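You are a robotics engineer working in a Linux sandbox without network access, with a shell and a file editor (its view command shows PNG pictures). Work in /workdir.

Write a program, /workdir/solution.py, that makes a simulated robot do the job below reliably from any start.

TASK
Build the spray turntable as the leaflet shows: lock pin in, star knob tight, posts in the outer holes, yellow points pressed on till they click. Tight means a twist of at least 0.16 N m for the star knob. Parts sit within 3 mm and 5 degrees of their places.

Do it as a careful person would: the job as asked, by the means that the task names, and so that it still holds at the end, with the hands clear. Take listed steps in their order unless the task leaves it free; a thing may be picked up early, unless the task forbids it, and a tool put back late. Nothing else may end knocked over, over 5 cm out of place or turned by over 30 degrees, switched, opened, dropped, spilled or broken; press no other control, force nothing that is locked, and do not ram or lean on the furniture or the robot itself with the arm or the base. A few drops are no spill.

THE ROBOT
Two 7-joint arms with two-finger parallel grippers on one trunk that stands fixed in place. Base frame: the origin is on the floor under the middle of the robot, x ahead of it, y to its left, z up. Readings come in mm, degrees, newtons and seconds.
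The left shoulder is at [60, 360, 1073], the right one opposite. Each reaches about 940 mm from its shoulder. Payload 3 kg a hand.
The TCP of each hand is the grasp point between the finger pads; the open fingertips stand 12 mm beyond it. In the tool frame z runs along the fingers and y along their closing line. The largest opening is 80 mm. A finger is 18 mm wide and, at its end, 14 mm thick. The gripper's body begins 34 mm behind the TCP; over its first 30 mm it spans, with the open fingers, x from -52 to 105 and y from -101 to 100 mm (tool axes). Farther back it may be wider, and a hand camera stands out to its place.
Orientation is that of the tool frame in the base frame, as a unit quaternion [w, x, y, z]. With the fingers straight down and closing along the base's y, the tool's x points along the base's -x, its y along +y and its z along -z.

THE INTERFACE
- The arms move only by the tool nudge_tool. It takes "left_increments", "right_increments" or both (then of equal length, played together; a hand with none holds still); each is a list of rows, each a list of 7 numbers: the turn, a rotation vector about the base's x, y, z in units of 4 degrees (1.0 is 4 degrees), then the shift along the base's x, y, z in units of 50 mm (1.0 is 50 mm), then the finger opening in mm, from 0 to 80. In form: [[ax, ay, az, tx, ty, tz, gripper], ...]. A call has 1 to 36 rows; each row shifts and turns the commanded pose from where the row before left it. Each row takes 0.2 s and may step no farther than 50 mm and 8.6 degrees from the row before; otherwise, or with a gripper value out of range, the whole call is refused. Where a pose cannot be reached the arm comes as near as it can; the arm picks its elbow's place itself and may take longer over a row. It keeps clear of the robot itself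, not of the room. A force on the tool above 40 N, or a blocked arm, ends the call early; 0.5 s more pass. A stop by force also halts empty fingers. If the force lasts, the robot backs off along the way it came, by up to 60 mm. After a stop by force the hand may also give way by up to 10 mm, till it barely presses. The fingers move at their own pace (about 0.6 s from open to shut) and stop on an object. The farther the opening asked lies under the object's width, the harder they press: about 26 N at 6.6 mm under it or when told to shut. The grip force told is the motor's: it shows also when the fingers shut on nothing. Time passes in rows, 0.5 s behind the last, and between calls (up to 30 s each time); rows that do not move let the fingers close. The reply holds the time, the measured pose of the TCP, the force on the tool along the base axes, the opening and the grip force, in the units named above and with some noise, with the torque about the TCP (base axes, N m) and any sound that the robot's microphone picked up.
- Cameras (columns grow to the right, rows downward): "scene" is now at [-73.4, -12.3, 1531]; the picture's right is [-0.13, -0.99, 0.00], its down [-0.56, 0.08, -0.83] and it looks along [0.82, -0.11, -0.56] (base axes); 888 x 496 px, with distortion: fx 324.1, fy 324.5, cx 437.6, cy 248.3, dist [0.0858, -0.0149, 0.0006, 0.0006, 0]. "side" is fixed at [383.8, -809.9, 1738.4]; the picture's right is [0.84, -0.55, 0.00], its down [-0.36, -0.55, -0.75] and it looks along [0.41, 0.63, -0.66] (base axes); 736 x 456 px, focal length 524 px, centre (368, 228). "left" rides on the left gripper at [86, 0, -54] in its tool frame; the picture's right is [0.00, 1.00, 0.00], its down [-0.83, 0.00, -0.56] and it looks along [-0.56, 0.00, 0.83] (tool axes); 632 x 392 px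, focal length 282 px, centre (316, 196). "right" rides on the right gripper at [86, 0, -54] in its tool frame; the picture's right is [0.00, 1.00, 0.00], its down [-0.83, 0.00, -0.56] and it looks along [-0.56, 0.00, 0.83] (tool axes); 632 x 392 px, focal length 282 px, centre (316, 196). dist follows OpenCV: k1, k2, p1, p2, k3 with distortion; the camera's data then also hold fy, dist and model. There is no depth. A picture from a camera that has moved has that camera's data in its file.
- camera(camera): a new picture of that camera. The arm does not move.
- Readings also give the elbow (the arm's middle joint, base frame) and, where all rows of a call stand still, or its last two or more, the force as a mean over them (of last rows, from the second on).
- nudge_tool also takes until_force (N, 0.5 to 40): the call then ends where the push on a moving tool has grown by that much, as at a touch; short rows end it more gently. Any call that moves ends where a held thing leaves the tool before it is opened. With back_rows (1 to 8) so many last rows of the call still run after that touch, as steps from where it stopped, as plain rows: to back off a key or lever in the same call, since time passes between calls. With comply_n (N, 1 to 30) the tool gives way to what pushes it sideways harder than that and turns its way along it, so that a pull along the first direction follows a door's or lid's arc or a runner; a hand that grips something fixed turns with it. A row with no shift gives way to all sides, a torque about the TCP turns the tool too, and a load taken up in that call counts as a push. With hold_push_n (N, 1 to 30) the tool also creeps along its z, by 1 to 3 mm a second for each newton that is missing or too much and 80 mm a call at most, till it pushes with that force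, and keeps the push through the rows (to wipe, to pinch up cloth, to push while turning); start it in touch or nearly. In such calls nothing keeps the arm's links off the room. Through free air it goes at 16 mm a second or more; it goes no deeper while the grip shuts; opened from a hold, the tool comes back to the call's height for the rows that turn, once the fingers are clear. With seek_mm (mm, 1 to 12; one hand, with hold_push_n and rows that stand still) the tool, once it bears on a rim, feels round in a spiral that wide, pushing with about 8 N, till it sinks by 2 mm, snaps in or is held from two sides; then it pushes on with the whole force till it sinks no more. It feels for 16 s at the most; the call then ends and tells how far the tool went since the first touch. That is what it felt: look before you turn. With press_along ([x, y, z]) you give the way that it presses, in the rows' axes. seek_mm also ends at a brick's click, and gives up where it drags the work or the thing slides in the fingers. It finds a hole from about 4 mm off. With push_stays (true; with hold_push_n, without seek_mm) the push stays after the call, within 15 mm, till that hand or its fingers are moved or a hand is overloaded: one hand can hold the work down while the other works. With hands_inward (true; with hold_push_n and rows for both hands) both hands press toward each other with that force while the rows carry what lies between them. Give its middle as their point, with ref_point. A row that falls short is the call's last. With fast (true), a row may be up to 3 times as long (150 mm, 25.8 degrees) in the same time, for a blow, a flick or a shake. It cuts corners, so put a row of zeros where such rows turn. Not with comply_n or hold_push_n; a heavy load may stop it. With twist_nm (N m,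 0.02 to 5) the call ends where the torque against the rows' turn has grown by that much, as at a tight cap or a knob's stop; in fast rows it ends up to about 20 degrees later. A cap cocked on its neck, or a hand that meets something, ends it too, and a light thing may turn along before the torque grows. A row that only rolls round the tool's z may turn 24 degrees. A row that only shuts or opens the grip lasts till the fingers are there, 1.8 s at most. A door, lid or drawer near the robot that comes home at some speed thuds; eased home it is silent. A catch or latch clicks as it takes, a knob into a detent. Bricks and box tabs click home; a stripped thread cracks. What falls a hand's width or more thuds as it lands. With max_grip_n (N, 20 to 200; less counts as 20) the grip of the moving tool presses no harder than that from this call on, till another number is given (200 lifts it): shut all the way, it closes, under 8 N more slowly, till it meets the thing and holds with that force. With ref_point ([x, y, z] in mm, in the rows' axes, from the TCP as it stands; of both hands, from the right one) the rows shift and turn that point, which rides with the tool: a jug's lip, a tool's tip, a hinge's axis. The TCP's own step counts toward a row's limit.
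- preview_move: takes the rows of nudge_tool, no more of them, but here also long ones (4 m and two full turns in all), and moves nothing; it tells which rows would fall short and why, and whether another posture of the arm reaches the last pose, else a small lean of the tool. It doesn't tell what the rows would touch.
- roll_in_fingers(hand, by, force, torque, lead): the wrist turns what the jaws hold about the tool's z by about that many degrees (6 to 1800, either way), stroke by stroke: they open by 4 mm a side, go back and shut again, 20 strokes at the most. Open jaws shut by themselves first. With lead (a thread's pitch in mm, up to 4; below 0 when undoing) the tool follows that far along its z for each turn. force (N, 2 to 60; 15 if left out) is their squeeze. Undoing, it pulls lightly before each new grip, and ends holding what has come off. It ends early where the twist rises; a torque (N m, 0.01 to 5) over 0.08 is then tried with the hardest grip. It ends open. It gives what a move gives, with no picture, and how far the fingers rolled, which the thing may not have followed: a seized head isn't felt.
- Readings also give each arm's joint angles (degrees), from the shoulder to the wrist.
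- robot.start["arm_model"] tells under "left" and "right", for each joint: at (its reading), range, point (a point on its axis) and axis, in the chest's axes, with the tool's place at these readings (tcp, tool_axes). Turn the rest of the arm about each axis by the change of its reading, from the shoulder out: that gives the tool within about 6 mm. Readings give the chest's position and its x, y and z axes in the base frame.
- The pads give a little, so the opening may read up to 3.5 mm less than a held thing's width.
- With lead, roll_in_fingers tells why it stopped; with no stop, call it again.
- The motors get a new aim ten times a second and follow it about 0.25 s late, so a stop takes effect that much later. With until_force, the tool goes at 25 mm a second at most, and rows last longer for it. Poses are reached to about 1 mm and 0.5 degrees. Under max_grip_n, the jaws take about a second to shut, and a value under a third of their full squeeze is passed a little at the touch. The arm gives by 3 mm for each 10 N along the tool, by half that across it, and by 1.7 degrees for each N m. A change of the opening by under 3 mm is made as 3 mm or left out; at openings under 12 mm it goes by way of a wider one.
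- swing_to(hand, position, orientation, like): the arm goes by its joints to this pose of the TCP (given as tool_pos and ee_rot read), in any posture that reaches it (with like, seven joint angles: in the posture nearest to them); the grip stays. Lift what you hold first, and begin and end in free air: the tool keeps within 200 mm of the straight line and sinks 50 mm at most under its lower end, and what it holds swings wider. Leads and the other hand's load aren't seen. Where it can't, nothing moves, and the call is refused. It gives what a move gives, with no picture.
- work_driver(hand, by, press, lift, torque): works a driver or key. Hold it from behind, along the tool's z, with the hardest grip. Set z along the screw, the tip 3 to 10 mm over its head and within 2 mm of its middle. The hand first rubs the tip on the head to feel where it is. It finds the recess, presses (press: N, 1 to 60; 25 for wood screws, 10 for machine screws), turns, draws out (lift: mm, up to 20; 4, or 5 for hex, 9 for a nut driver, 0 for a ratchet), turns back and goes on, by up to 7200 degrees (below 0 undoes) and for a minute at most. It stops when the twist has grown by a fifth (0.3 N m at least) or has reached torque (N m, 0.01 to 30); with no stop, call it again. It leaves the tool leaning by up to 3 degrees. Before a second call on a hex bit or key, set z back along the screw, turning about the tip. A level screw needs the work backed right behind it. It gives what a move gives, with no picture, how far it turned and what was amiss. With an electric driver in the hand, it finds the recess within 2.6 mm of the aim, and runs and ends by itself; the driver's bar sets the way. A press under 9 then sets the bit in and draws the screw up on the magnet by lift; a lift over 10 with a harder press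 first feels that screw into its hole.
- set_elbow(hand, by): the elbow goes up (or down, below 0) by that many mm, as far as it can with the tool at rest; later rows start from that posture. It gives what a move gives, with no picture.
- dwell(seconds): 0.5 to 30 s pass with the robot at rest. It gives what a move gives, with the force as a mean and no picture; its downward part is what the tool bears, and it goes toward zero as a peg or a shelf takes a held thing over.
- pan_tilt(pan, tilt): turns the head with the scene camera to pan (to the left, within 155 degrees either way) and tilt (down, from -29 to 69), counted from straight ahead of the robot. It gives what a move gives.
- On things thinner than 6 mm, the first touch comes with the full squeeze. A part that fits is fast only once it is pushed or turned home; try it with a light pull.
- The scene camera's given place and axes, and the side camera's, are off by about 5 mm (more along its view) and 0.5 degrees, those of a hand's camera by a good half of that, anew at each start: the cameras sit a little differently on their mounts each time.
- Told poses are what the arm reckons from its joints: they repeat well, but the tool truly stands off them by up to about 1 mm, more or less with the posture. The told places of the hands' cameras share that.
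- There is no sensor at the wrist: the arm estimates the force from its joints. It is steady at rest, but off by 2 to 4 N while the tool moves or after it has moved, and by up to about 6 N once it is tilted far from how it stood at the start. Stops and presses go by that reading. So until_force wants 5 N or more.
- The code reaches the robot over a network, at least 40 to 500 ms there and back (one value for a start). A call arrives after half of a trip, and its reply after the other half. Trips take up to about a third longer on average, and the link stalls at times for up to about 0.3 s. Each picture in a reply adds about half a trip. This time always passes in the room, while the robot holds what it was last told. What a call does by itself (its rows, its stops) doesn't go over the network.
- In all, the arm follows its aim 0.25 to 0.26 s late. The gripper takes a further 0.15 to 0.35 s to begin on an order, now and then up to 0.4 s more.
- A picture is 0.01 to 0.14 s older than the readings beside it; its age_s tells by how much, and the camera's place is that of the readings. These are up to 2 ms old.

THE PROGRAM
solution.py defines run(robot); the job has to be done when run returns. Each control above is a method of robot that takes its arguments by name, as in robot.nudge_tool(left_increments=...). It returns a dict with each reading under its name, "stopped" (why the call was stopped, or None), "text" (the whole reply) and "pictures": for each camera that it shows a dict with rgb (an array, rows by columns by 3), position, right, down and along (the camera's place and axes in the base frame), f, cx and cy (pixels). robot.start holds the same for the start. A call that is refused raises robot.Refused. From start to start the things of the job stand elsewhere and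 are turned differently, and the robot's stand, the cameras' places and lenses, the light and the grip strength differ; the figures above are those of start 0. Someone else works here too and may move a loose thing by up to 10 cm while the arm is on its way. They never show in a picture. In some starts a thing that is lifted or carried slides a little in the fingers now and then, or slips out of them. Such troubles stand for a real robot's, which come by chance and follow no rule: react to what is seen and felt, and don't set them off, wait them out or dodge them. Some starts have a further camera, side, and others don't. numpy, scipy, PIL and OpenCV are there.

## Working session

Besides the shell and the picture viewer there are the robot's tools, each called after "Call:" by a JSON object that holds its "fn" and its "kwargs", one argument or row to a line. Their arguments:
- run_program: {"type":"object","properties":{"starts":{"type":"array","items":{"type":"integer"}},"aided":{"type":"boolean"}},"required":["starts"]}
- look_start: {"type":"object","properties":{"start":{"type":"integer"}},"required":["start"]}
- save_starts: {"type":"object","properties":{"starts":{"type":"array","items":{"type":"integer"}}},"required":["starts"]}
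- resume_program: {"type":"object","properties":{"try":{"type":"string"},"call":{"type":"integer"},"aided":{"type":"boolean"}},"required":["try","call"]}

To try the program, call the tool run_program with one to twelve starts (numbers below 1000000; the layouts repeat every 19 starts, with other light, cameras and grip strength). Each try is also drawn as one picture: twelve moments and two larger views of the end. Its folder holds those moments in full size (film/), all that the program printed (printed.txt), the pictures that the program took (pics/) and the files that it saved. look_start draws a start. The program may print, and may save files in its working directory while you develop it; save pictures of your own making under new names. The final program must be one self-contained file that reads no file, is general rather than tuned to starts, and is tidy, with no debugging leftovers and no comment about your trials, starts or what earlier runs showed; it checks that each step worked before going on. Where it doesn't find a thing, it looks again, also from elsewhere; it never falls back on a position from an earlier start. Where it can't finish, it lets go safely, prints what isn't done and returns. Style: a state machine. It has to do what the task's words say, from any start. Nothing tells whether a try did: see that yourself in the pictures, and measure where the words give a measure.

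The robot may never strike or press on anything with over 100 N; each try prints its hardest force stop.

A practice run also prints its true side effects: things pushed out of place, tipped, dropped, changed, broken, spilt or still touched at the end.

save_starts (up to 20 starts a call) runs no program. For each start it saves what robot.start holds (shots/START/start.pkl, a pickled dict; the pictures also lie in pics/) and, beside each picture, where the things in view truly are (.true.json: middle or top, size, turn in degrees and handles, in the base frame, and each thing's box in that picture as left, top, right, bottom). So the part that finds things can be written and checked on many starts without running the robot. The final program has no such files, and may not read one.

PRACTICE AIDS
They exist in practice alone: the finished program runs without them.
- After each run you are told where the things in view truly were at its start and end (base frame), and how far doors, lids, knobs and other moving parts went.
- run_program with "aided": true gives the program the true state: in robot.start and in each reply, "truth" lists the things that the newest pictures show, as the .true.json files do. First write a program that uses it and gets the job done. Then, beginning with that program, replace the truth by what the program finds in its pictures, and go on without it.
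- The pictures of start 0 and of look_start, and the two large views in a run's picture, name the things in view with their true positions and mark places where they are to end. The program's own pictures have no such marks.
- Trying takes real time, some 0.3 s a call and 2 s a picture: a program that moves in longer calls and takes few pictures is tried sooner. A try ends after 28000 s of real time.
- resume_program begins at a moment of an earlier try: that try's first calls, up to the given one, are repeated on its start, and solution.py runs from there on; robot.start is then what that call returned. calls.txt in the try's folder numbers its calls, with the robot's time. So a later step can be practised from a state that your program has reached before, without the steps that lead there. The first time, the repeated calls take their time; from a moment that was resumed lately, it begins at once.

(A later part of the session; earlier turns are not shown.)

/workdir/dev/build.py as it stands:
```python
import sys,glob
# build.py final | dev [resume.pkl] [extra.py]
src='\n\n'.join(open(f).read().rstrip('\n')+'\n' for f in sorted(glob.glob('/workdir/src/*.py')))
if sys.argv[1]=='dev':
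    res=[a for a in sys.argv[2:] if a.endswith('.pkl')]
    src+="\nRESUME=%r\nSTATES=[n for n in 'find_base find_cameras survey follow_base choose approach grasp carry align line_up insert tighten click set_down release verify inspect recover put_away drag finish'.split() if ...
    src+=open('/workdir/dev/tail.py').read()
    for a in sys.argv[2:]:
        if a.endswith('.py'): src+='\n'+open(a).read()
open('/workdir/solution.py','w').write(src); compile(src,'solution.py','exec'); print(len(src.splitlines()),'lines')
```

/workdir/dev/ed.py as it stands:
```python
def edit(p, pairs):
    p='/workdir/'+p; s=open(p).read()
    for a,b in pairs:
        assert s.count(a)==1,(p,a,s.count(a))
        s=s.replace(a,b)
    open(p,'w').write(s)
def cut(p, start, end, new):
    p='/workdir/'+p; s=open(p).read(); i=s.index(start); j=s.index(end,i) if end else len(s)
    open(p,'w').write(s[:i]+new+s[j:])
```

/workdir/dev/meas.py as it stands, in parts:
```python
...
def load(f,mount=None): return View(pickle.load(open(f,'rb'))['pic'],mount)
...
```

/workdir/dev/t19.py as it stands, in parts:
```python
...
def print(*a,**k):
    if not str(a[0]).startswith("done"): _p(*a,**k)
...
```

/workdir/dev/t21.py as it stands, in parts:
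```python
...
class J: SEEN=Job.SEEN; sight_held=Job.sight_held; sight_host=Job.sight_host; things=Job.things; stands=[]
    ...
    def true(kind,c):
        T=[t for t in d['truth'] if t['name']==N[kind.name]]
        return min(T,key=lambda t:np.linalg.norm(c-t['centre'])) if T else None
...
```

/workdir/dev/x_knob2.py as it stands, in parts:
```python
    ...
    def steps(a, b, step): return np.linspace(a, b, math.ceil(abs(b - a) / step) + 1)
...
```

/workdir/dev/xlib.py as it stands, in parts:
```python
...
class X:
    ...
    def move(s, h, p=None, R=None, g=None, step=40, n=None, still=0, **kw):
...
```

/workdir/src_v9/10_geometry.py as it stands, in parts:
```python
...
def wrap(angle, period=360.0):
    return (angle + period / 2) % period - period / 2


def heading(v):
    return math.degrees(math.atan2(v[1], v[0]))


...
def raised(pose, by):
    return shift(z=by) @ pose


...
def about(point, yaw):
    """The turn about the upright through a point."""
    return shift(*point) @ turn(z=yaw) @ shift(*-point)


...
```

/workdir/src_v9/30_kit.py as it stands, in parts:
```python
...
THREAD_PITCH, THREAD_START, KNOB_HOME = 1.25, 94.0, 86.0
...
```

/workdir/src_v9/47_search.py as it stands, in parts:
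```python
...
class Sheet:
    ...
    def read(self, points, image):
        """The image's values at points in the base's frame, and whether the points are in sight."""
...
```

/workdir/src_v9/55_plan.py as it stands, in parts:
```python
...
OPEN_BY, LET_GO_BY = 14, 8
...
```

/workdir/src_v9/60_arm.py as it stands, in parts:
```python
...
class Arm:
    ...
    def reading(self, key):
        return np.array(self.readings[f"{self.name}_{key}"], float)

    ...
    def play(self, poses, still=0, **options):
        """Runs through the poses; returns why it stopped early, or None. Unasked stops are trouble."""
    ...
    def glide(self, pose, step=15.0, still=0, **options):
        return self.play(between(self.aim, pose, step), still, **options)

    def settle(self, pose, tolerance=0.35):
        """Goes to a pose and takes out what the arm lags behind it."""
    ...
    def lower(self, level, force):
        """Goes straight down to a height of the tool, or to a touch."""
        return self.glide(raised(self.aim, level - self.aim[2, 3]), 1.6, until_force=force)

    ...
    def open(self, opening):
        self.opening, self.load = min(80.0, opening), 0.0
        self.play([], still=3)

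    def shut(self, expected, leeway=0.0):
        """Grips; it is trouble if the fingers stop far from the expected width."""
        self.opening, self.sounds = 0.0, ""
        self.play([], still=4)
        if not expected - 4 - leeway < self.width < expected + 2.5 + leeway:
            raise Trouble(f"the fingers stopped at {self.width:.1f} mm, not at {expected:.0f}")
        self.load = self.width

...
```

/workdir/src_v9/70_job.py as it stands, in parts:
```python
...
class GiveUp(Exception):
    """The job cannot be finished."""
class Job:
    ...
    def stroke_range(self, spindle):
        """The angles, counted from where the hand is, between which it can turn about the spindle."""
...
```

```bash
cd /workdir && ls runs/039_start117/s*.pkl | tr '\n' ' '; grep -n "STROKE\b.*=\|OPEN_BY.*=" src/*.py; cat > dev/x_knob.py <<'E'
# torque against angle of the knob; PLAN: list of (degrees, step, log)
PLAN = [(+180, 12, True), (+180, 30, True)] + [(-180, 9, True)] * 6
_load0 = _load
def _load(j, f):
    r = _load0(j, f); s = j.steps[10]; p = s.part
    p.local, p.host, s.part, s.threaded, s.secured = p.pose, None, None, True, False
    return r
def tighten(self):
    arm, width, start = self.arm, self.move.grip.width, self.arm.tool
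    spindle = (start @ self.held + self.seat)[:3, 3] / 2
    low, high = self.stroke_range(spindle); print('  range', low, high)
    def tr(n):
        t = next((t for t in self.robot.truth or [] if t['name'] == n), None); return t and (t['yaw'], t['centre'][2])
    angle = 0.0; total = 0.0; last = tr('star knob')[0]; z0 = start[2, 3]
    def tool(a, lower=0.0): return about(spindle, a) @ raised(start, total * THREAD_PITCH / 360 - lower)
    for by, step, log in PLAN:
        arm.open(width + OPEN_BY)
        want = high if by < 0 else low
        lobes = angle - (angle - want) // 60 * 60 if by < 0 else angle + (want - angle + 59) // 60 * 60
        if lobes > high + 10: lobes -= 60
        arm.play([tool(a) for a in np.linspace(angle, lobes, int(abs(lobes - angle) / 7.5) + 2)]); angle = lobes
        arm.settle(tool(angle), 0.7); arm.play([], still=2); free = arm.reading('wrist_torque')[2]; f0 = arm.reading('contact_force')[2]
        arm.shut(width, leeway=4); arm.load = 0
        arm.play([tool(angle, 3), tool(angle, 6)]); out = []; end = low if by < 0 else high; hard = False
        while abs(end - angle) >= step - 0.1:
            to = angle + np.sign(by) * step
            arm.play([tool(a, 6) for a in np.linspace(angle, to, int(step / 6.1) + 2)[1:]]); tm = arm.reading('wrist_torque')[2] - free; angle = to
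            k = tr('star knob'); total += wrap(k[0] - last); last = k[0]
            out.append('%d:%.2f' % (total, tm))
            if abs(tm) > 1.4 or arm.width > 38: hard = True; break
        print('  K', by, ' '.join(out), '| fz %.0f w %.1f' % (arm.reading('contact_force')[2] - f0, arm.width), 'knob', tr('star knob'), 'washer', tr('thick washer'), 'short', tr('short arm'), 'long', tr('long arm'), 'platter', tr('platter'), arm.sounds)
        angle = angle + wrap(heading(arm.tool[:3, 1]) - heading(start[:3, 1]) - angle)
        arm.play([tool(angle)])
        if hard: break
    arm.open(width + OPEN_BY); arm.glide(raised(arm.aim, 50), 5.0)
    raise GiveUp('dev: done')
Job.tighten = tighten
E
```

```text
runs/039_start117/s062.pkl runs/039_start117/s087.pkl runs/039_start117/s115.pkl runs/039_start117/s141.pkl runs/039_start117/s166.pkl runs/039_start117/s188.pkl runs/039_start117/s218.pkl runs/039_start117/s252.pkl runs/039_start117/s277.pkl runs/039_start117/s302.pkl runs/039_start117/s329.pkl runs/039_start117/s479.pkl runs/039_start117/s507.pkl runs/039_start117/s529.pkl runs/039_start117/s553.pkl runs/039_start117/s576.pkl runs/039_start117/s620.pkl runs/039_start117/s656.pkl runs/039_start117/s694.pkl runs/039_start117/s734.pkl src/55_plan.py:5:OPEN_BY, LET_GO_BY = 14, 8
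src/55_plan.py:8:STROKE = 60
src/55_plan.py:115:    def station(self, place, budget, spare=OPEN_BY, rise=LOOK_FROM, drops=(0,), strokes=(0,)):
```

```bash
cd /workdir && python3 dev/build.py dev runs/039_start117/s479.pkl dev/x_knob.py
```

```text
2441 lines
```

Call:
{"fn": "resume_program", "kwargs": {
  "try": "039_start117",
  "call": 479,
  "aided": true
}}

```text
start 117: the program ran to its end; ended at 1026 s after 122 calls; force stops 0; side effects: none; picture: runs/042_start117/film.png
truly, at the start (base frame, mm): nylon roller middle [525.0, 400.0, 990.0], turned -89.0 degrees; nylon roller middle [525.0, 342.0, 990.0], turned -89.0 degrees; nylon roller middle [525.0, 284.0, 990.0], turned -89.0 degrees; nylon roller middle [525.0, 226.0, 990.0], turned -89.0 degrees; bronze bushing middle [595.0, 400.0, 996.0], turned -90.0 degrees; platter middle [730.0, 330.0, 994.0], turned -90.0 degrees; long arm middle [655.0, -380.0, 985.0], turned 0.0 degrees; short arm middle [620.0, -320.0, 985.0], turned 0.0 degrees; thick washer middle [595.0, 342.0, 985.0], turned -90.0 degrees; lock pin middle [595.0, 215.0, 1000.0], turned -90.0 degrees; riser post middle [520.0, -260.0, 999.0], turned -90.0 degrees; riser post middle [576.0, -260.0, 999.0], turned -90.0 degrees; riser post middle [632.0, -260.0, 999.0], turned -90.0 degrees; riser post middle [688.0, -260.0, 999.0], turned -90.0 degrees; star knob middle [595.0, 277.0, 989.0], turned -90.0 degrees; cone point middle [520.0, -197.0, 993.0], turned -90.0 degrees
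truly, at the end (base frame, mm): nylon roller middle [604.0, -47.0, 1008.0], turned 179.0 degrees; nylon roller middle [667.0, 14.0, 1008.0], turned -90.0 degrees; nylon roller middle [543.0, 15.0, 1008.0], turned -91.0 degrees; nylon roller middle [606.0, 77.0, 1008.0], turned 180.0 degrees; bronze bushing middle [605.0, 15.0, 1012.0], turned -125.0 degrees; platter middle [605.0, 16.0, 1040.0], turned -91.0 degrees; long arm middle [605.0, 15.0, 1048.0], turned 88.0 degrees; short arm middle [605.0, 16.0, 1048.0], turned -2.0 degrees; thick washer middle [605.0, 15.0, 1059.0], turned -100.0 degrees; lock pin middle [553.0, -36.0, 1023.0], turned -81.0 degrees; riser post middle [520.0, -260.0, 999.0], turned -90.0 degrees; riser post middle [576.0, -260.0, 999.0], turned -90.0 degrees; riser post middle [632.0, -260.0, 999.0], turned -90.0 degrees; riser post middle [688.0, -260.0, 999.0], turned -90.0 degrees; star knob middle [605.0, 15.0, 1075.0], turned -175.0 degrees; cone point middle [520.0, -197.0, 993.0], turned -90.0 degrees
giving up: dev: done
not done: star knob tight; post 1 in its outer hole; post 2 in its out
```

```bash
cd /workdir; grep "  K \|range\|rouble\|Error\|:" $(ls -d runs/*_start117 | tail -1)/log.txt | grep -v "^      " | cut -c1-520 | head -30
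```

```text
[479 t0 c0.8] choose == star knob tight: right cost 0.0 grip [ 0.  0. 23.] yaw 63 lean 0 -> yaw 63 lean 0 mounting True
  range -60 120
  K 180 11:-0.40 23:-0.48 35:-0.43 47:-0.38 59:-0.36 71:-0.21 83:-0.22 95:-0.20 108:-0.20 119:-0.16 132:0.01 143:-0.14 155:-0.17 168:-0.20 180:-0.21 | fz 12 w 33.9 knob (64.0, 1075.0) washer (-89.0, 1060.0) short (1.0, 1049.0) long (90.0, 1049.0) platter (-90.0, 1040.0) 
  K 180 209:0.13 239:0.05 269:0.01 299:-0.10 330:-0.04 359:0.01 | fz 10 w 33.9 knob (-117.0, 1076.0) washer (-89.0, 1060.0) short (1.0, 1049.0) long (90.0, 1049.0) platter (-90.0, 1040.0) 
  K -180 350:-0.20 341:0.16 332:0.21 323:0.23 314:0.07 305:0.11 296:0.25 287:0.02 278:0.06 269:0.10 260:0.10 251:-0.11 242:0.11 233:0.15 224:-0.02 215:0.05 206:0.25 197:0.07 188:0.21 | fz 11 w 33.9 knob (72.0, 1075.0) washer (-89.0, 1060.0) short (1.0, 1049.0) long (90.0, 1049.0) platter (-90.0, 1040.0) 
  K -180 179:0.04 170:0.03 161:0.09 152:-0.06 143:0.11 135:0.18 125:0.31 116:0.15 108:0.10 99:0.06 90:0.16 81:0.06 72:0.24 63:0.15 54:0.19 45:0.23 36:0.49 27:0.65 18:0.70 10:0.72 | fz 11 w 33.9 knob (-106.0, 1075.0) washer (-95.0, 1059.0) short (-2.0, 1048.0) long (89.0, 1049.0) platter (-91.0, 1040.0) 
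  K -180 2:0.59 -7:0.52 -16:0.91 -25:0.89 -34:1.05 -42:1.13 -51:1.28 -59:1.51 | fz 11 w 33.9 knob (-175.0, 1075.0) washer (-100.0, 1059.0) short (-3.0, 1048.0) long (88.0, 1048.0) platter (-91.0, 1040.0) 
giving up: dev: done
not done: star knob tight; post 1 in its outer hole; post 2 in its outer hole; post 3 in its outer hole; post 4 in its outer hole; point 1 clicked on; point 2 clicked on; point 3 clicked on; point 4 clicked on
```

```bash
cd /workdir && sed -i 's/^PLAN = .*/PLAN = [(-180, 5, True), (+180, 12, True), (+180, 30, True)] + [(-180, 9, True)] * 6/; s/        if hard: break/        HARD.append(hard)\n        if sum(HARD) > 2: break/; s/^_load0 = _load/HARD = []\n_load0 = _load/' dev/x_knob.py && python3 dev/build.py dev runs/039_start119/s654.pkl dev/x_knob.py
```

```text
2443 lines
```

Call:
{"fn": "resume_program", "kwargs": {
  "try": "039_start119",
  "call": 654,
  "aided": true
}}

```text
start 119: the program ran to its end; ended at 1187 s after 40 calls; force stops 0; side effects: none; picture: runs/043_start119/film.png
truly, at the start (base frame, mm): nylon roller middle [675.0, 300.0, 990.0], turned -89.0 degrees; nylon roller middle [675.0, 242.0, 990.0], turned -89.0 degrees; nylon roller middle [675.0, 184.0, 990.0], turned -89.0 degrees; nylon roller middle [675.0, 126.0, 990.0], turned -89.0 degrees; bronze bushing middle [745.0, 300.0, 996.0], turned -90.0 degrees; platter middle [880.0, 230.0, 994.0], turned -90.0 degrees; long arm middle [805.0, -480.0, 985.0], turned 0.0 degrees; short arm middle [770.0, -420.0, 985.0], turned 0.0 degrees; thick washer middle [745.0, 242.0, 985.0], turned -90.0 degrees; lock pin middle [745.0, 115.0, 1000.0], turned -90.0 degrees; riser post middle [670.0, -360.0, 999.0], turned -90.0 degrees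; riser post middle [726.0, -360.0, 999.0], turned -90.0 degrees; riser post middle [782.0, -360.0, 999.0], turned -90.0 degrees; riser post middle [838.0, -360.0, 999.0], turned -90.0 degrees; star knob middle [745.0, 177.0, 989.0], turned -90.0 degrees; cone point middle [670.0, -297.0, 993.0], turned -90.0 degrees
truly, at the end (base frame, mm): nylon roller middle [755.0, -23.0, 1008.0], turned 0.0 degrees; nylon roller middle [693.0, -85.0, 1008.0], turned 90.0 degrees; nylon roller middle [755.0, -147.0, 1008.0], turned 0.0 degrees; nylon roller middle [817.0, -85.0, 1008.0], turned 90.0 degrees; bronze bushing middle [755.0, -85.0, 1012.0], turned -117.0 degrees; platter middle [755.0, -84.0, 1040.0], turned -90.0 degrees; long arm middle [754.0, -85.0, 1049.0], turned 90.0 degrees; short arm middle [754.0, -85.0, 1049.0], turned 179.0 degrees; thick washer middle [755.0, -85.0, 1060.0], turned -103.0 degrees; lock pin middle [703.0, -136.0, 1023.0], turned -90.0 degrees; riser post middle [670.0, -360.0, 999.0], turned -90.0 degrees; riser post middle [848.0, -85.0, 1066.0], turned -61.0 degrees; riser post middle [782.0, -360.0, 999.0], turned -90.0 degrees; riser post middle [838.0, -360.0, 999.0], turned -90.0 degrees; star knob middle [755.0, -85.0, 1076.0], turned -33.0 degrees; cone point middle [670.0, -297.0, 993.0], turned -90.0 degrees
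giving up: dev: done
not done: star knob tight; post 2 in its outer hole; post 3 in its out
```

```bash
cd /workdir; grep "  K \|range\|rouble\|Error\|:" $(ls -d runs/*_start119 | tail -1)/log.txt | grep -v "^      " | cut -c1-620 | head -30
```

```text
[654 t0 c0.8] choose == star knob tight: right cost 1.3 grip [ 0.  0. 23.] yaw 47 lean 10 -> yaw 47 lean 10 mounting True
  range -180 0
  K -180 0:1.25 0:1.05 0:0.92 0:0.85 | fz 7 w 38.1 knob (-74.0, 1076.0) washer (-103.0, 1060.0) short (179.0, 1049.0) long (90.0, 1049.0) platter (-90.0, 1040.0) 
  K 180 11:-0.09 | fz 6 w 38.1 knob (-63.0, 1076.0) washer (-103.0, 1060.0) short (179.0, 1049.0) long (90.0, 1049.0) platter (-90.0, 1040.0) 
  K 180 41:-0.18 | fz 12 w 38.1 knob (-33.0, 1076.0) washer (-103.0, 1060.0) short (179.0, 1049.0) long (90.0, 1049.0) platter (-90.0, 1040.0) 
giving up: dev: done
not done: star knob tight; post 2 in its outer hole; post 3 in its outer hole; post 4 in its outer hole; point 1 clicked on; point 2 clicked on; point 3 clicked on; point 4 clicked on
```

```bash
cd /workdir; grep -c roll_in runs/*/calls.txt | grep -v ":0"; grep -h -i "roll" runs/00*/printed.txt runs/01*/printed.txt runs/01*/log.txt 2>/dev/null | grep -v -i roller | cut -c1-260 | head -12; python3 - <<'E'
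import glob,pickle
for r in sorted(glob.glob('runs/0*')):
    fs=sorted(glob.glob(r+'/v*.pkl'),key=lambda f:int(f.split('/v')[-1][:-4]))
    if not fs: continue
    for f in fs[::-1][:3]:
        try: d=pickle.load(open(f,'rb'))
        except Exception as e: break
        T=[t for t in (d.get('truth') or []) if t['name']=='star knob' and t['centre'][2]>1070]
        if T: print(r,f.split('/')[-1],T[0]); break
E
ls shots/0/pics | head; python3 -c "
import json,glob
for f in glob.glob('/workdir/shots/0/pics/*side*.true.json')[:1]:
    d=json.load(open(f)); d=d if isinstance(d,list) else d.get('things',d)
    for t in d:
        if 'knob' in t['name'] or 'base' in t['name'] or 'wash' in t['name']: print(t)"
```

```text
runs/007_start1/calls.txt:3
runs/008_start1/calls.txt:3
roll t 355.4 p [604.9, -35.2, 1090.7] rv [ -1.44   0.36 179.65] F [-0.3, -0.5, 0.4] T [0.16, -0.01, 0.05] w 59.2 gf 0.1 stop None
['fingers rolled: 1080.0', 'strokes: 7']
roll t 425.1 p [605.0, -35.0, 1088.5] rv [ -0.13   0.27 108.39] F [-0.2, -1.3, 1.2] T [0.4, -0.07, -0.08] w 60.2 gf 0.0 stop None
['fingers rolled: 970.0', 'strokes: 6']
roll t 476.1 p [604.8, -35.4, 1087.4] rv [  -0.84    0.42 -124.46] F [-0.2, -0.6, 1.1] T [0.31, -0.2, -0.06] w 60.2 gf 0.1 stop the twist at the wrist rose to the torque asked for
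['fingers rolled: 456.0', 'strokes: 5', 'stopped: the twist at the wrist rose to the torque asked for']
runs/011_start1 v2429.pkl {'name': 'star knob', 'centre': [605.0, -35.0, 1075.0], 'size': [40.0, 35.0, 27.0], 'yaw': -119.0, 'tilt': 0, 'foot_top_z': [1061.0, 1088.0]}
runs/014_start0 v827.pkl {'name': 'star knob', 'centre': [755.0, -85.0, 1075.0], 'size': [40.0, 35.0, 27.0], 'yaw': -74.0, 'tilt': 0, 'foot_top_z': [1061.0, 1088.0]}
runs/016_start0 v816.pkl {'name': 'star knob', 'centre': [755.0, -85.0, 1075.0], 'size': [40.0, 35.0, 27.0], 'yaw': -74.0, 'tilt': 0, 'foot_top_z': [1061.0, 1088.0]}
runs/017_start21 v611.pkl {'name': 'star knob', 'centre': [297.0, -558.0, 1075.0], 'size': [40.0, 35.0, 27.0], 'yaw': -119.0, 'tilt': 0, 'foot_top_z': [1061.0, 1088.0]}
runs/017_start25 v831.pkl {'name': 'star knob', 'centre': [706.0, -86.0, 1075.0], 'size': [40.0, 35.0, 27.0], 'yaw': -116.0, 'tilt': 0, 'foot_top_z': [1061.0, 1088.0]}
runs/017_start26 v631.pkl {'name': 'star knob', 'centre': [655.0, -85.0, 1075.0], 'size': [40.0, 35.0, 27.0], 'yaw': -76.0, 'tilt': 0, 'foot_top_z': [1061.0, 1088.0]}
runs/017_start28 v688.pkl {'name': 'star knob', 'centre': [605.0, -85.0, 1075.0], 'size': [40.0, 35.0, 27.0], 'yaw': -109.0, 'tilt': 0, 'foot_top_z': [1061.0, 1088.0]}
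runs/017_start29 v670.pkl {'name': 'star knob', 'centre': [605.0, -135.0, 1075.0], 'size': [40.0, 35.0, 27.0], 'yaw': -109.0, 'tilt': 0, 'foot_top_z': [1061.0, 1088.0]}
runs/017_start30 v1004.pkl {'name': 'star knob', 'centre': [755.0, -36.0, 1075.0], 'size': [40.0, 35.0, 27.0], 'yaw': -122.0, 'tilt': 0, 'foot_top_z': [1061.0, 1088.0]}
runs/017_start31 v596.pkl {'name': 'star knob', 'centre': [705.0, -34.0, 1077.0], 'size': [40.0, 35.0, 27.0], 'yaw': 32.0, 'tilt': 0, 'foot_top_z': [1063.0, 1090.0]}
runs/017_start33 v1095.pkl {'name': 'star knob', 'centre': [604.0, -136.0, 1075.0], 'size': [40.0, 35.0, 27.0], 'yaw': -68.0, 'tilt': 0, 'foot_top_z': [1061.0, 1088.0]}
runs/017_start35 v690.pkl {'name': 'star knob', 'centre': [655.0, 15.0, 1075.0], 'size': [40.0, 35.0, 27.0], 'yaw': -74.0, 'tilt': 0, 'foot_top_z': [1061.0, 1088.0]}
runs/041_start119 v1003.pkl {'name': 'star knob', 'centre': [755.0, -85.0, 1076.0], 'size': [40.0, 35.0, 27.0], 'yaw': -74.0, 'tilt': 0, 'foot_top_z': [1063.0, 1090.0]}
runs/042_start117 v484.pkl {'name': 'star knob', 'centre': [605.0, 15.0, 1075.0], 'size': [40.0, 35.0, 27.0], 'yaw': -116.0, 'tilt': 0, 'foot_top_z': [1061.0, 1088.0]}
runs/043_start119 v657.pkl {'name': 'star knob', 'centre': [755.0, -85.0, 1076.0], 'size': [40.0, 35.0, 27.0], 'yaw': -74.0, 'tilt': 0, 'foot_top_z': [1063.0, 1090.0]}
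000_left.json
000_left.png
000_left.true.json
000_right.json
000_right.png
000_right.true.json
000_scene.json
000_scene.png
000_scene.true.json
000_side.json
{'name': 'thick washer', 'centre': [745.0, 242.0, 985.0], 'size': [30.0, 30.0, 4.0], 'yaw': -90.0, 'tilt': 0, 'foot_top_z': [983.0, 987.0], 'box': [250, 165, 262, 173]}
{'name': 'star knob', 'centre': [745.0, 177.0, 989.0], 'size': [40.0, 35.0, 27.0], 'yaw': -90.0, 'tilt': 0, 'foot_top_z': [976.0, 1003.0], 'box': [258, 171, 275, 187]}
```

```bash
cd /workdir && for r in 014_start0 016_start0 017_start{21,25,26,28,29,30,31,33,35}; do f=runs/$r/log.txt; [ -f $f ] || f=runs/$r/printed.txt; echo "== $r $(grep -c 'stroke to' $f) strokes: $(grep -i 'holds against\|tight at\|resist' $f | head -3 | tr '\n' ' ' | cut -c1-200)"; grep "twist_nm" $f | tail -2 | sed 's/the torque grew by the amount asked.*got/TW/' | cut -c1-170; done; sed -n '/def tighten/,/^    def [a-z]*(self)/p' runs/017_start26/solution.py | head -60
```

```text
== 014_start0 45 strokes: the knob holds against 0.33 N m 
      #527 ['twist_nm'] ['stopped in row 2 (left hand): the torque grew by the amount asked; the commanded pose is now the measured one'] [755.6, -85.2, 1093.2] [-0.1, 1.
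      #531 ['twist_nm'] ['stopped in row 2 (left hand): the torque grew by the amount asked; the commanded pose is now the measured one'] [755.8, -85.3, 1093.1] [1.3, 0.6
== 016_start0 0 strokes: 
== 017_start21 18 strokes: the knob holds against 0.43 N m 
      #378 ['twist_nm'] ['stopped in row 2 (right hand): the torque grew by the amount asked; the commanded pose is now the measured one'] [296.9, -558.0, 1093.9] [-2.2, 
      #382 ['twist_nm'] ['stopped in row 2 (right hand): the torque grew by the amount asked; the commanded pose is now the measured one'] [296.9, -558.1, 1093.8] [2.2, -
== 017_start25 64 strokes: the knob holds against 0.30 N m 
      #583 ['twist_nm'] ['stopped in row 2 (left hand): the torque grew by the amount asked; the commanded pose is now the measured one'] [705.9, -85.1, 1084.1] [-1.5, 2.
      #587 ['twist_nm'] ['stopped in row 2 (left hand): the torque grew by the amount asked; the commanded pose is now the measured one'] [705.9, -85.1, 1084.1] [-0.2, 1.
== 017_start26 16 strokes: the knob holds against 0.36 N m 
      #362 ['twist_nm'] ['stopped in row 32 (left hand): the torque grew by the amount asked; the commanded pose is now the measured one'] [655.2, -85.0, 1086.8] [-0.3, 0
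      #398 ['twist_nm'] ['stopped in row 3 (left hand): the torque grew by the amount asked; the commanded pose is now the measured one'] [654.4, -86.0, 1086.2] [-0.3, 3.
== 017_start28 20 strokes: the knob holds against 0.35 N m 
      #458 ['twist_nm'] ['stopped in row 2 (right hand): the torque grew by the amount asked; the commanded pose is now the measured one'] [605.3, -84.5, 1083.2] [-1.3, 0
      #462 ['twist_nm'] ['stopped in row 2 (right hand): the torque grew by the amount asked; the commanded pose is now the measured one'] [605.3, -84.5, 1083.2] [0.3, 1.
== 017_start29 24 strokes: the knob holds against 0.30 N m 
      #435 ['twist_nm'] ['stopped in row 2 (right hand): the torque grew by the amount asked; the commanded pose is now the measured one'] [604.1, -134.0, 1091.8] [0.2, -
      #439 ['twist_nm'] ['stopped in row 2 (right hand): the torque grew by the amount asked; the commanded pose is now the measured one'] [604.1, -134.0, 1091.8] [0.9, -
== 017_start30 47 strokes: the knob holds against 0.32 N m 
      #778 ['twist_nm'] ['stopped in row 2 (right hand): the torque grew by the amount asked; the commanded pose is now the measured one'] [755.0, -37.0, 1085.9] [-0.8, 0
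      #782 ['twist_nm'] ['stopped in row 3 (right hand): the torque grew by the amount asked; the commanded pose is now the measured one'] [754.7, -36.9, 1085.9] [-2.3, 0
== 017_start31 12 strokes: 
== 017_start33 14 strokes: the knob holds against 0.32 N m 
      #408 ['twist_nm'] ['stopped in row 2 (right hand): the torque grew by the amount asked; the commanded pose is now the measured one'] [602.7, -135.3, 1093.6] [-2.2, 
      #412 ['twist_nm'] ['stopped in row 2 (right hand): the torque grew by the amount asked; the commanded pose is now the measured one'] [603.0, -135.3, 1094.0] [-0.9, 
== 017_start35 14 strokes: the knob holds against 0.32 N m 
      #447 ['twist_nm'] ['stopped in row 2 (left hand): the torque grew by the amount asked; the commanded pose is now the measured one'] [654.9, 15.1, 1085.0] [-0.3, 1.0
      #451 ['twist_nm'] ['stopped in row 2 (left hand): the torque grew by the amount asked; the commanded pose is now the measured one'] [654.9, 15.1, 1085.0] [-0.8, 1.0
    def tighten(self):
        """Screws the knob down, stroke by stroke, until it resists with well over the twist asked for."""
        arm, room, width = self.arm, self.room([self.part]), self.move.grip.width
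        knob, grip = arm.aim @ self.held, inverse(self.held)
        to_go = 360 * (knob[2, 3] - self.step.final[2, 3]) / THREAD_PITCH
        angles = np.arange(-240, 121, 10)
        tools = np.array([nudged(knob, 0, 0, 0, angle) @ grip for angle in angles])
        easy = arm.reach.strain(tools, room) + crowding(room, tools, width + OPEN_BY - LET_GO_BY, LET_GO_BY) < OUT_OF_REACH
        low = max([angle for angle in angles[~easy] if angle < 0], default=-250) + 10
        high = min([angle for angle in angles[~easy] if angle > 0], default=130) - 10
        high = max(high, 0) // STROKE * STROKE
        low = max(-STROKE * max(-low // STROKE, 1), high - 240)
        angle = turned = 0.0

        def way(start, end, sink):
            along = np.linspace(start, end, math.ceil(abs(end - start) / (6 if sink else 8.4)) + 1)[1:]
            return [nudged(knob, 0, 0, -THREAD_PITCH / 360 * (turned + sink * (start - a)), a) @ grip for a in along]

        for _ in range(120):
            stop = arm.play(way(angle, min(low, angle - 20), 1), still=1, twist_nm=0.35)
            reached = angle - 130 + wrap(yaw_of(arm.tool @ self.held) - yaw_of(knob) - angle + 130)
            turned += angle - reached
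            loaded = arm.reading("wrist_torque")[2]
            arm.open(width + OPEN_BY)
            twisting = arm.reading("wrist_torque")[2] - loaded
            print(f"stroke to {reached:.0f}, turned {turned:.0f} of {to_go:.0f}, twist {twisting:.2f}, {stop}")
            if stop and angle - reached < 25 and twisting > 0.28:
                print(f"the knob holds against {twisting:.2f} N m")
                self.step.secured = turned > to_go - 900
                return self.release
            if turned > to_go + 1200:
                break
            angle = reached + (high + 10 - reached) // STROKE * STROKE
            arm.play(way(reached, angle, 0), still=1)
            arm.shut(width)
        raise Trouble("the knob does not get tight")

    def click(self):
```

```bash
cd /workdir && python3 - <<'E'
import glob,re
for r in sorted(glob.glob('runs/0[1-4]*_start*')):
    try: t=open(r+'/log.txt').read()
    except: continue
    if 'done: star knob' not in t or 'holds against' not in t: continue
    e=t.index('done: star knob'); b=t.rfind('== star knob',0,e); seg=t[b:e]
    h=re.findall(r'holds against ([0-9.]+)',seg); v=re.findall(r'verify q([0-9.]+) d \[(.*?)\] r \[(.*?)\]',seg)
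    if not h or not v: continue
    ev=re.findall(r'(stroke to|torque grew)',seg); s=''.join('T' if x[0]=='t' else '.' for x in ev).replace('T.','T')
    m=re.search(r'tight: (\w+).*grip \[(.*?)\] yaw (\S+) lean (\S+) -> yaw (\S+) lean (\S+)',seg)
    at=re.findall(r' at \[(.*?)\]',seg); seek='seek' if 'seek_mm' in seg else ''
    print(r[5:],h[-1],'dz %5.2f'%float(v[-1][1].split()[2]),'yaw %5.1f'%float(v[-1][2].split()[2]),m and (m[1][0],m[3],m[5],m[6]),at and at[-1].split()[2],seek,len(s),s[:6]+'~'+s[-7:])
E
```

```text
018_start39 0.30 dz -0.03 yaw  21.6 ('l', '-30', '-0', '0') 1.11  18 ......~TTTTTTT
018_start41 0.34 dz  0.94 yaw  -3.4 ('l', '-30', '0', '0') 1.34  16 .....T~.T.TTTT
018_start44 0.31 dz -0.60 yaw  45.5 ('l', '-30', '-0', '20') 0.75 seek 43 ......~......T
018_start49 0.30 dz -0.72 yaw  15.4 ('l', '-30', '0', '20') 0.65  46 ......~.T..TTT
018_start51 0.29 dz -0.36 yaw  49.9 ('l', '-30', '0', '20') 0.83  43 ......~......T
018_start54 0.31 dz -1.69 yaw  14.6 ('l', '-30', '0', '0') 0.14  26 ......~TTTTTTT
018_start55 0.36 dz -0.25 yaw  43.9 ('l', '-30', '-0', '10') 0.84  17 ......~....TTT
019_start38 0.31 dz -0.57 yaw  -1.7 ('l', '-30', '-0', '20') 0.71  56 ......~TTTTTTT
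019_start39 0.30 dz -1.99 yaw -14.9 ('l', '-30', '-0', '0') 0.88  15 ......~...TTTT
019_start40 0.47 dz -2.13 yaw -13.2 ('r', '-15', '15', '0') 0.19  16 ......~..TTTTT
019_start43 0.30 dz -0.84 yaw  19.4 ('l', '-30', '-0', '20') 0.79  45 ......~....TTT
019_start46 0.46 dz -1.03 yaw   6.8 ('l', '-30', '-0', '20') 0.58  49 ......~TTTTTTT
019_start52 0.47 dz -0.32 yaw  19.2 ('r', '80', '80', '0') []  1 T~T
019_start56 0.46 dz -0.06 yaw  -5.3 ('l', '-30', '0', '10') 0.72  45 ......~T....TT
019_start57 0.35 dz -0.39 yaw -12.7 ('l', '-30', '0', '20') 0.37  44 ......~......T
019_start61 0.37 dz -0.07 yaw -12.8 ('l', '-140', '-140', '0') []  67 TTTTTT~TTTTTTT
019_start62 0.35 dz -0.50 yaw -24.4 ('r', '60', '60', '11') []  112 ...TTT~TTTTTTT
019_start64 0.29 dz -0.93 yaw  10.0 ('r', '60', '60', '1') []  18 ......~TTTTTTT
023_start64 0.48 dz -0.80 yaw  -2.9 ('l', '-30', '-0', '10') 0.5  15 ......~......T
024_start65 0.57 dz -1.01 yaw -16.1 ('l', '-30', '-0', '20') 0.25  43 ......~......T
024_start66 0.41 dz -0.02 yaw -13.6 ('l', '33', '-0', '0') 0.6  15 ......~......T
024_start67 1.31 dz -0.19 yaw  18.5 ('r', '30', '60', '0') 0.24  15 ......~......T
024_start68 0.65 dz -0.67 yaw -22.0 ('l', '-30', '0', '20') 0.51  44 ......~.....TT
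024_start69 0.35 dz -0.53 yaw  27.5 ('l', '-29', '-0', '10') 0.21  17 ..T...~....TTT
024_start70 0.37 dz -0.49 yaw  18.9 ('l', '-30', '-0', '20') 0.39  44 ......~.....TT
024_start72 0.84 dz -0.53 yaw -23.6 ('l', '-30', '-0', '10') 0.51  44 ......~....T.T
024_start78 0.41 dz -0.10 yaw -15.2 ('r', '-15', '15', '0') 0.52  15 ......~......T
024_start80 0.55 dz -0.50 yaw -15.4 ('l', '-30', '0', '0') 0.15  15 ......~......T
024_start81 0.36 dz -0.49 yaw  -0.5 ('l', '-30', '-0', '20') 0.18  45 ......~....TTT
024_start83 0.59 dz -0.75 yaw -17.6 ('l', '-30', '0', '10') 0.37  15 ......~......T
027_start84 0.49 dz -0.36 yaw  -0.3 ('l', '-30', '0', '20') 0.76  44 ......~.....TT
027_start85 0.37 dz -1.03 yaw   7.4 ('r', '58', '60', '0') 0.4 seek 17 ......~....TTT
027_start87 0.41 dz -0.67 yaw  14.5 ('l', '-150', '30', '40') -1.02  46 ......~...TTTT
027_start88 1.13 dz  0.18 yaw -23.3 ('l', '-32', '-0', '10') 0.61  14 ......~......T
027_start91 0.66 dz -1.15 yaw -19.7 ('l', '-30', '0', '20') 0.04  43 ......~......T
027_start92 0.47 dz -0.33 yaw -14.5 ('l', '-30', '0', '0') 0.5  15 ......~......T
027_start96 0.36 dz -0.30 yaw   9.6 ('l', '-30', '0', '0') 0.46  18 ......~...TTTT
027_start97 0.62 dz -0.27 yaw -14.1 ('r', '-15', '15', '0') 0.17  15 ......~......T
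029_start100 0.42 dz -0.77 yaw  -1.4 ('l', '-30', '-0', '20') 0.19  46 ......~...TTTT
029_start101 0.39 dz -0.18 yaw   4.3 ('l', '-29', '0', '20') 0.28  43 ......~......T
029_start102 0.42 dz -0.71 yaw  -0.2 ('l', '-30', '-0', '10') 0.57  16 ......~.....TT
029_start103 0.50 dz -0.61 yaw  -7.5 ('l', '-30', '-0', '20') 0.86  45 ......~...T.TT
029_start104 0.63 dz -0.75 yaw -19.8 ('l', '-30', '0', '0') 0.62  15 ......~......T
029_start105 0.42 dz  0.18 yaw  -1.7 ('r', '30', '60', '0') -0.27 seek 18 ......~...TTTT
029_start106 0.52 dz -1.34 yaw -17.0 ('l', '-30', '0', '20') 1.22  43 ......~......T
029_start107 0.51 dz -0.96 yaw -12.3 ('l', '-30', '0', '10') 0.23  15 ......~......T
029_start108 0.51 dz -1.12 yaw -15.6 ('l', '-30', '0', '20') 0.44 seek 43 ......~......T
029_start116 0.73 dz -0.16 yaw -23.8 ('r', '-15', '15', '0') 0.39  15 ......~......T
029_start98 0.35 dz -0.47 yaw  12.6 ('l', '-30', '-0', '0') 0.07  17 ......~....TTT
029_start99 0.52 dz -0.70 yaw -15.0 ('l', '-30', '0', '0') 0.75  15 ......~......T
039_start109 0.53 dz -0.46 yaw -15.1 ('r', '30', '60', '0') 0.47  15 ......~......T
039_start110 0.54 dz -0.11 yaw -16.2 ('l', '-30', '0', '10') 0.57 seek 44 ..T...~......T
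039_start111 0.46 dz -0.40 yaw -10.7 ('l', '-30', '0', '0') 1.24  18 ......~...TTTT
039_start112 0.59 dz -0.14 yaw -19.6 ('l', '-30', '-0', '10') 0.41  15 ......~......T
039_start113 0.60 dz -0.43 yaw -18.1 ('l', '-30', '-0', '10') 0.19  43 ......~......T
039_start114 1.12 dz  0.52 yaw  22.2 ('l', '-30', '-0', '20') 0.52  41 ......~......T
039_start115 0.38 dz -0.19 yaw  15.6 ('l', '-30', '-0', '0') 0.2  16 ......~.....TT
039_start117 0.40 dz -0.85 yaw   3.4 ('l', '-30', '-0', '0') 0.56  17 ......~....TTT
039_start119 1.09 dz  0.57 yaw -13.5 ('l', '-30', '0', '20') 0.57  37 ......~......T
039_start125 0.37 dz -1.29 yaw -17.0 ('l', '-30', '0', '20') 0.16  43 ......~......T
039_start135 0.48 dz -0.66 yaw -14.6 ('r', '-15', '15', '0') 0.64  16 ......~....T.T
```

```bash
cd /workdir && cat > dev/x_knob2.py <<'E'
_tighten = Job.tighten
def tighten(self):
    arm, width, start = self.arm, self.move.grip.width, self.arm.tool
    spindle = (start @ self.held + self.seat)[:3, 3] / 2
    low, high = self.stroke_range(spindle); print('  K range', low, high)
    def T(n): return next((t for t in self.robot.truth or [] if t['name'] == n), {'yaw': 0, 'centre': [0, 0, 0], 'foot_top_z': [0, 0], 'tilt': -1})
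    def state(): return ' '.join('%s y%d z%d %d-%d t%d;' % (n[:6], T(n)['yaw'], T(n)['centre'][2], *T(n)['foot_top_z'], T(n)['tilt']) for n in ('star knob', 'thick washer', 'short arm', 'platter'))
    def now():
        a = wrap(heading(arm.tool[:3, 1]) - heading(start[:3, 1]) - (low + high) / 2); return a + (low + high) / 2
    S = {}
    def tool(a, lower=0.0): return about(spindle, a) @ raised(start, S['z'] - start[2, 3] + S['up'] * THREAD_PITCH / 360 - lower)
    def regrip(want_low):
        a = now(); arm.open(width + OPEN_BY)
        flats = a + wrap(T('star knob')['yaw'] - S['yaw0'] - a, 60)
        to = flats - (flats - low + 10) // 60 * 60 if want_low else flats + (high + 10 - flats) // 60 * 60
        arm.play([tool(x) for x in np.linspace(a, to, int(abs(to - a) / 7.5) + 2)[1:]]); arm.settle(tool(to), 0.9)
        arm.play([], still=2); S['free'] = arm.reading('wrist_torque')[2]
        arm.shut(width, leeway=5); arm.load = 0
        return to
    def back(total, press=0):
        while total > 1:
            a = regrip(True); by = min(total, high - a); n = int(by / 7.5) + 1; poses = [tool(a, press / 2), tool(a, press)] if press else []
            for i in range(n): S['up'] += by / n; poses.append(tool(a + by * (i + 1) / n, press))
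            arm.play(poses + [tool(a + by)]); total -= by
    def curve(label, most):
        out = []; gone = 0
        while gone < most:
            a = regrip(False); arm.play([tool(a, 3), tool(a, 6)])
            while a - 7 >= low and gone < most:
                step = 7 if most - gone < 150 else min(28, a - low)
                arm.play([tool(x, 6) for x in np.linspace(a, a - step, int(step / 7.1) + 2)[1:]], twist_nm=0.9); a = now(); S['up'] -= step; gone += step
                tq = arm.reading('wrist_torque')[2] - S['free']; out.append('%d:%.2f' % (T('star knob')['yaw'], tq))
                if tq > 0.85 or arm.width > 37.5: gone = 9999
            arm.play([tool(a)]); out.append('|')
        arm.open(width + OPEN_BY); print('  K', label, ' '.join(out), state())
    S['yaw0'] = T('star knob')['yaw']
    for cycle in range(4):
        print('  K cycle', cycle, 'begins', state(), 'tool z %.1f' % arm.tool[2, 3])
        if cycle < 3: _tighten(self)
        else:
            for _ in range(5):
                arm.readings = self.robot.roll_in_fingers(hand=arm.name, by=1080, force=25, torque=0.3, lead=1.25); arm.aim = arm.tool
                print('  K roll', arm.readings['stopped'], state())
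                if arm.readings['stopped']: break
            arm.opening = arm.width; arm.glide(about(spindle, now()) @ raised(start, S['z'] - start[2, 3]), 3.0)
        S.setdefault('z', arm.aim[2, 3]); S['up'] = 0
        print('  K seat', state())
        y = T('star knob')['yaw']; back(min(max((-20 - y) % 360, 50), 110), 6); curve('curve', 145)
        if T('star knob')['foot_top_z'][0] > 1061.5: back(420); curve('again', 560)
        if cycle == 3: break
        S['up'] = 0; back(2700)
        for _ in range(3):
            z = T('star knob')['centre'][2]; arm.glide(raised(arm.aim, 9), 1.5, until_force=9); rise = T('star knob')['centre'][2] - z
            print('  K lifted', z, rise)
            if rise > 4: break
            back(360)
        a = now(); to = (high, high - 25, high)[cycle]; z = arm.aim[2, 3]
        arm.play([about(spindle, x) @ raised(start, z - start[2, 3]) for x in np.linspace(a, to, int(abs(to - a) / 7) + 2)[1:]], still=1)
        arm.settle(about(spindle, to) @ raised(start, z - start[2, 3]))
        arm.lower(start[2, 3] - 3.5, 8)
    arm.glide(raised(arm.aim, 50), 5.0)
    raise GiveUp('dev: done')
Job.tighten = tighten
E
grep -n "def wrap" -A3 src/10_geometry.py; grep -n "def about" -A3 src/10_geometry.py; python3 dev/build.py dev dev/x_knob2.py
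```

```text
22:def wrap(angle, period=360.0):
23-    return (angle + period / 2) % period - period / 2
24-
25-
94:def about(point, yaw):
95-    """The turn about the upright through a point."""
96-    return shift(*point) @ turn(z=yaw) @ shift(*-point)
97-
2467 lines
```

```bash
cd /workdir && python3 - <<'E'
exec(open('dev/ed.py').read())
edit('dev/x_knob2.py',[("    S['yaw0'] =","    self.stroke_range = lambda _: (low - now(), high - now())\n    S['yaw0'] ="),
("Job.tighten = tighten","def tighten2(self):\n    try: return tighten(self)\n    except (Trouble, self.robot.Refused) as e: raise GiveUp('dev: %s' % e)\nJob.tighten = tighten2")])
E
python3 dev/build.py dev dev/x_knob2.py
```

```text
2471 lines
```

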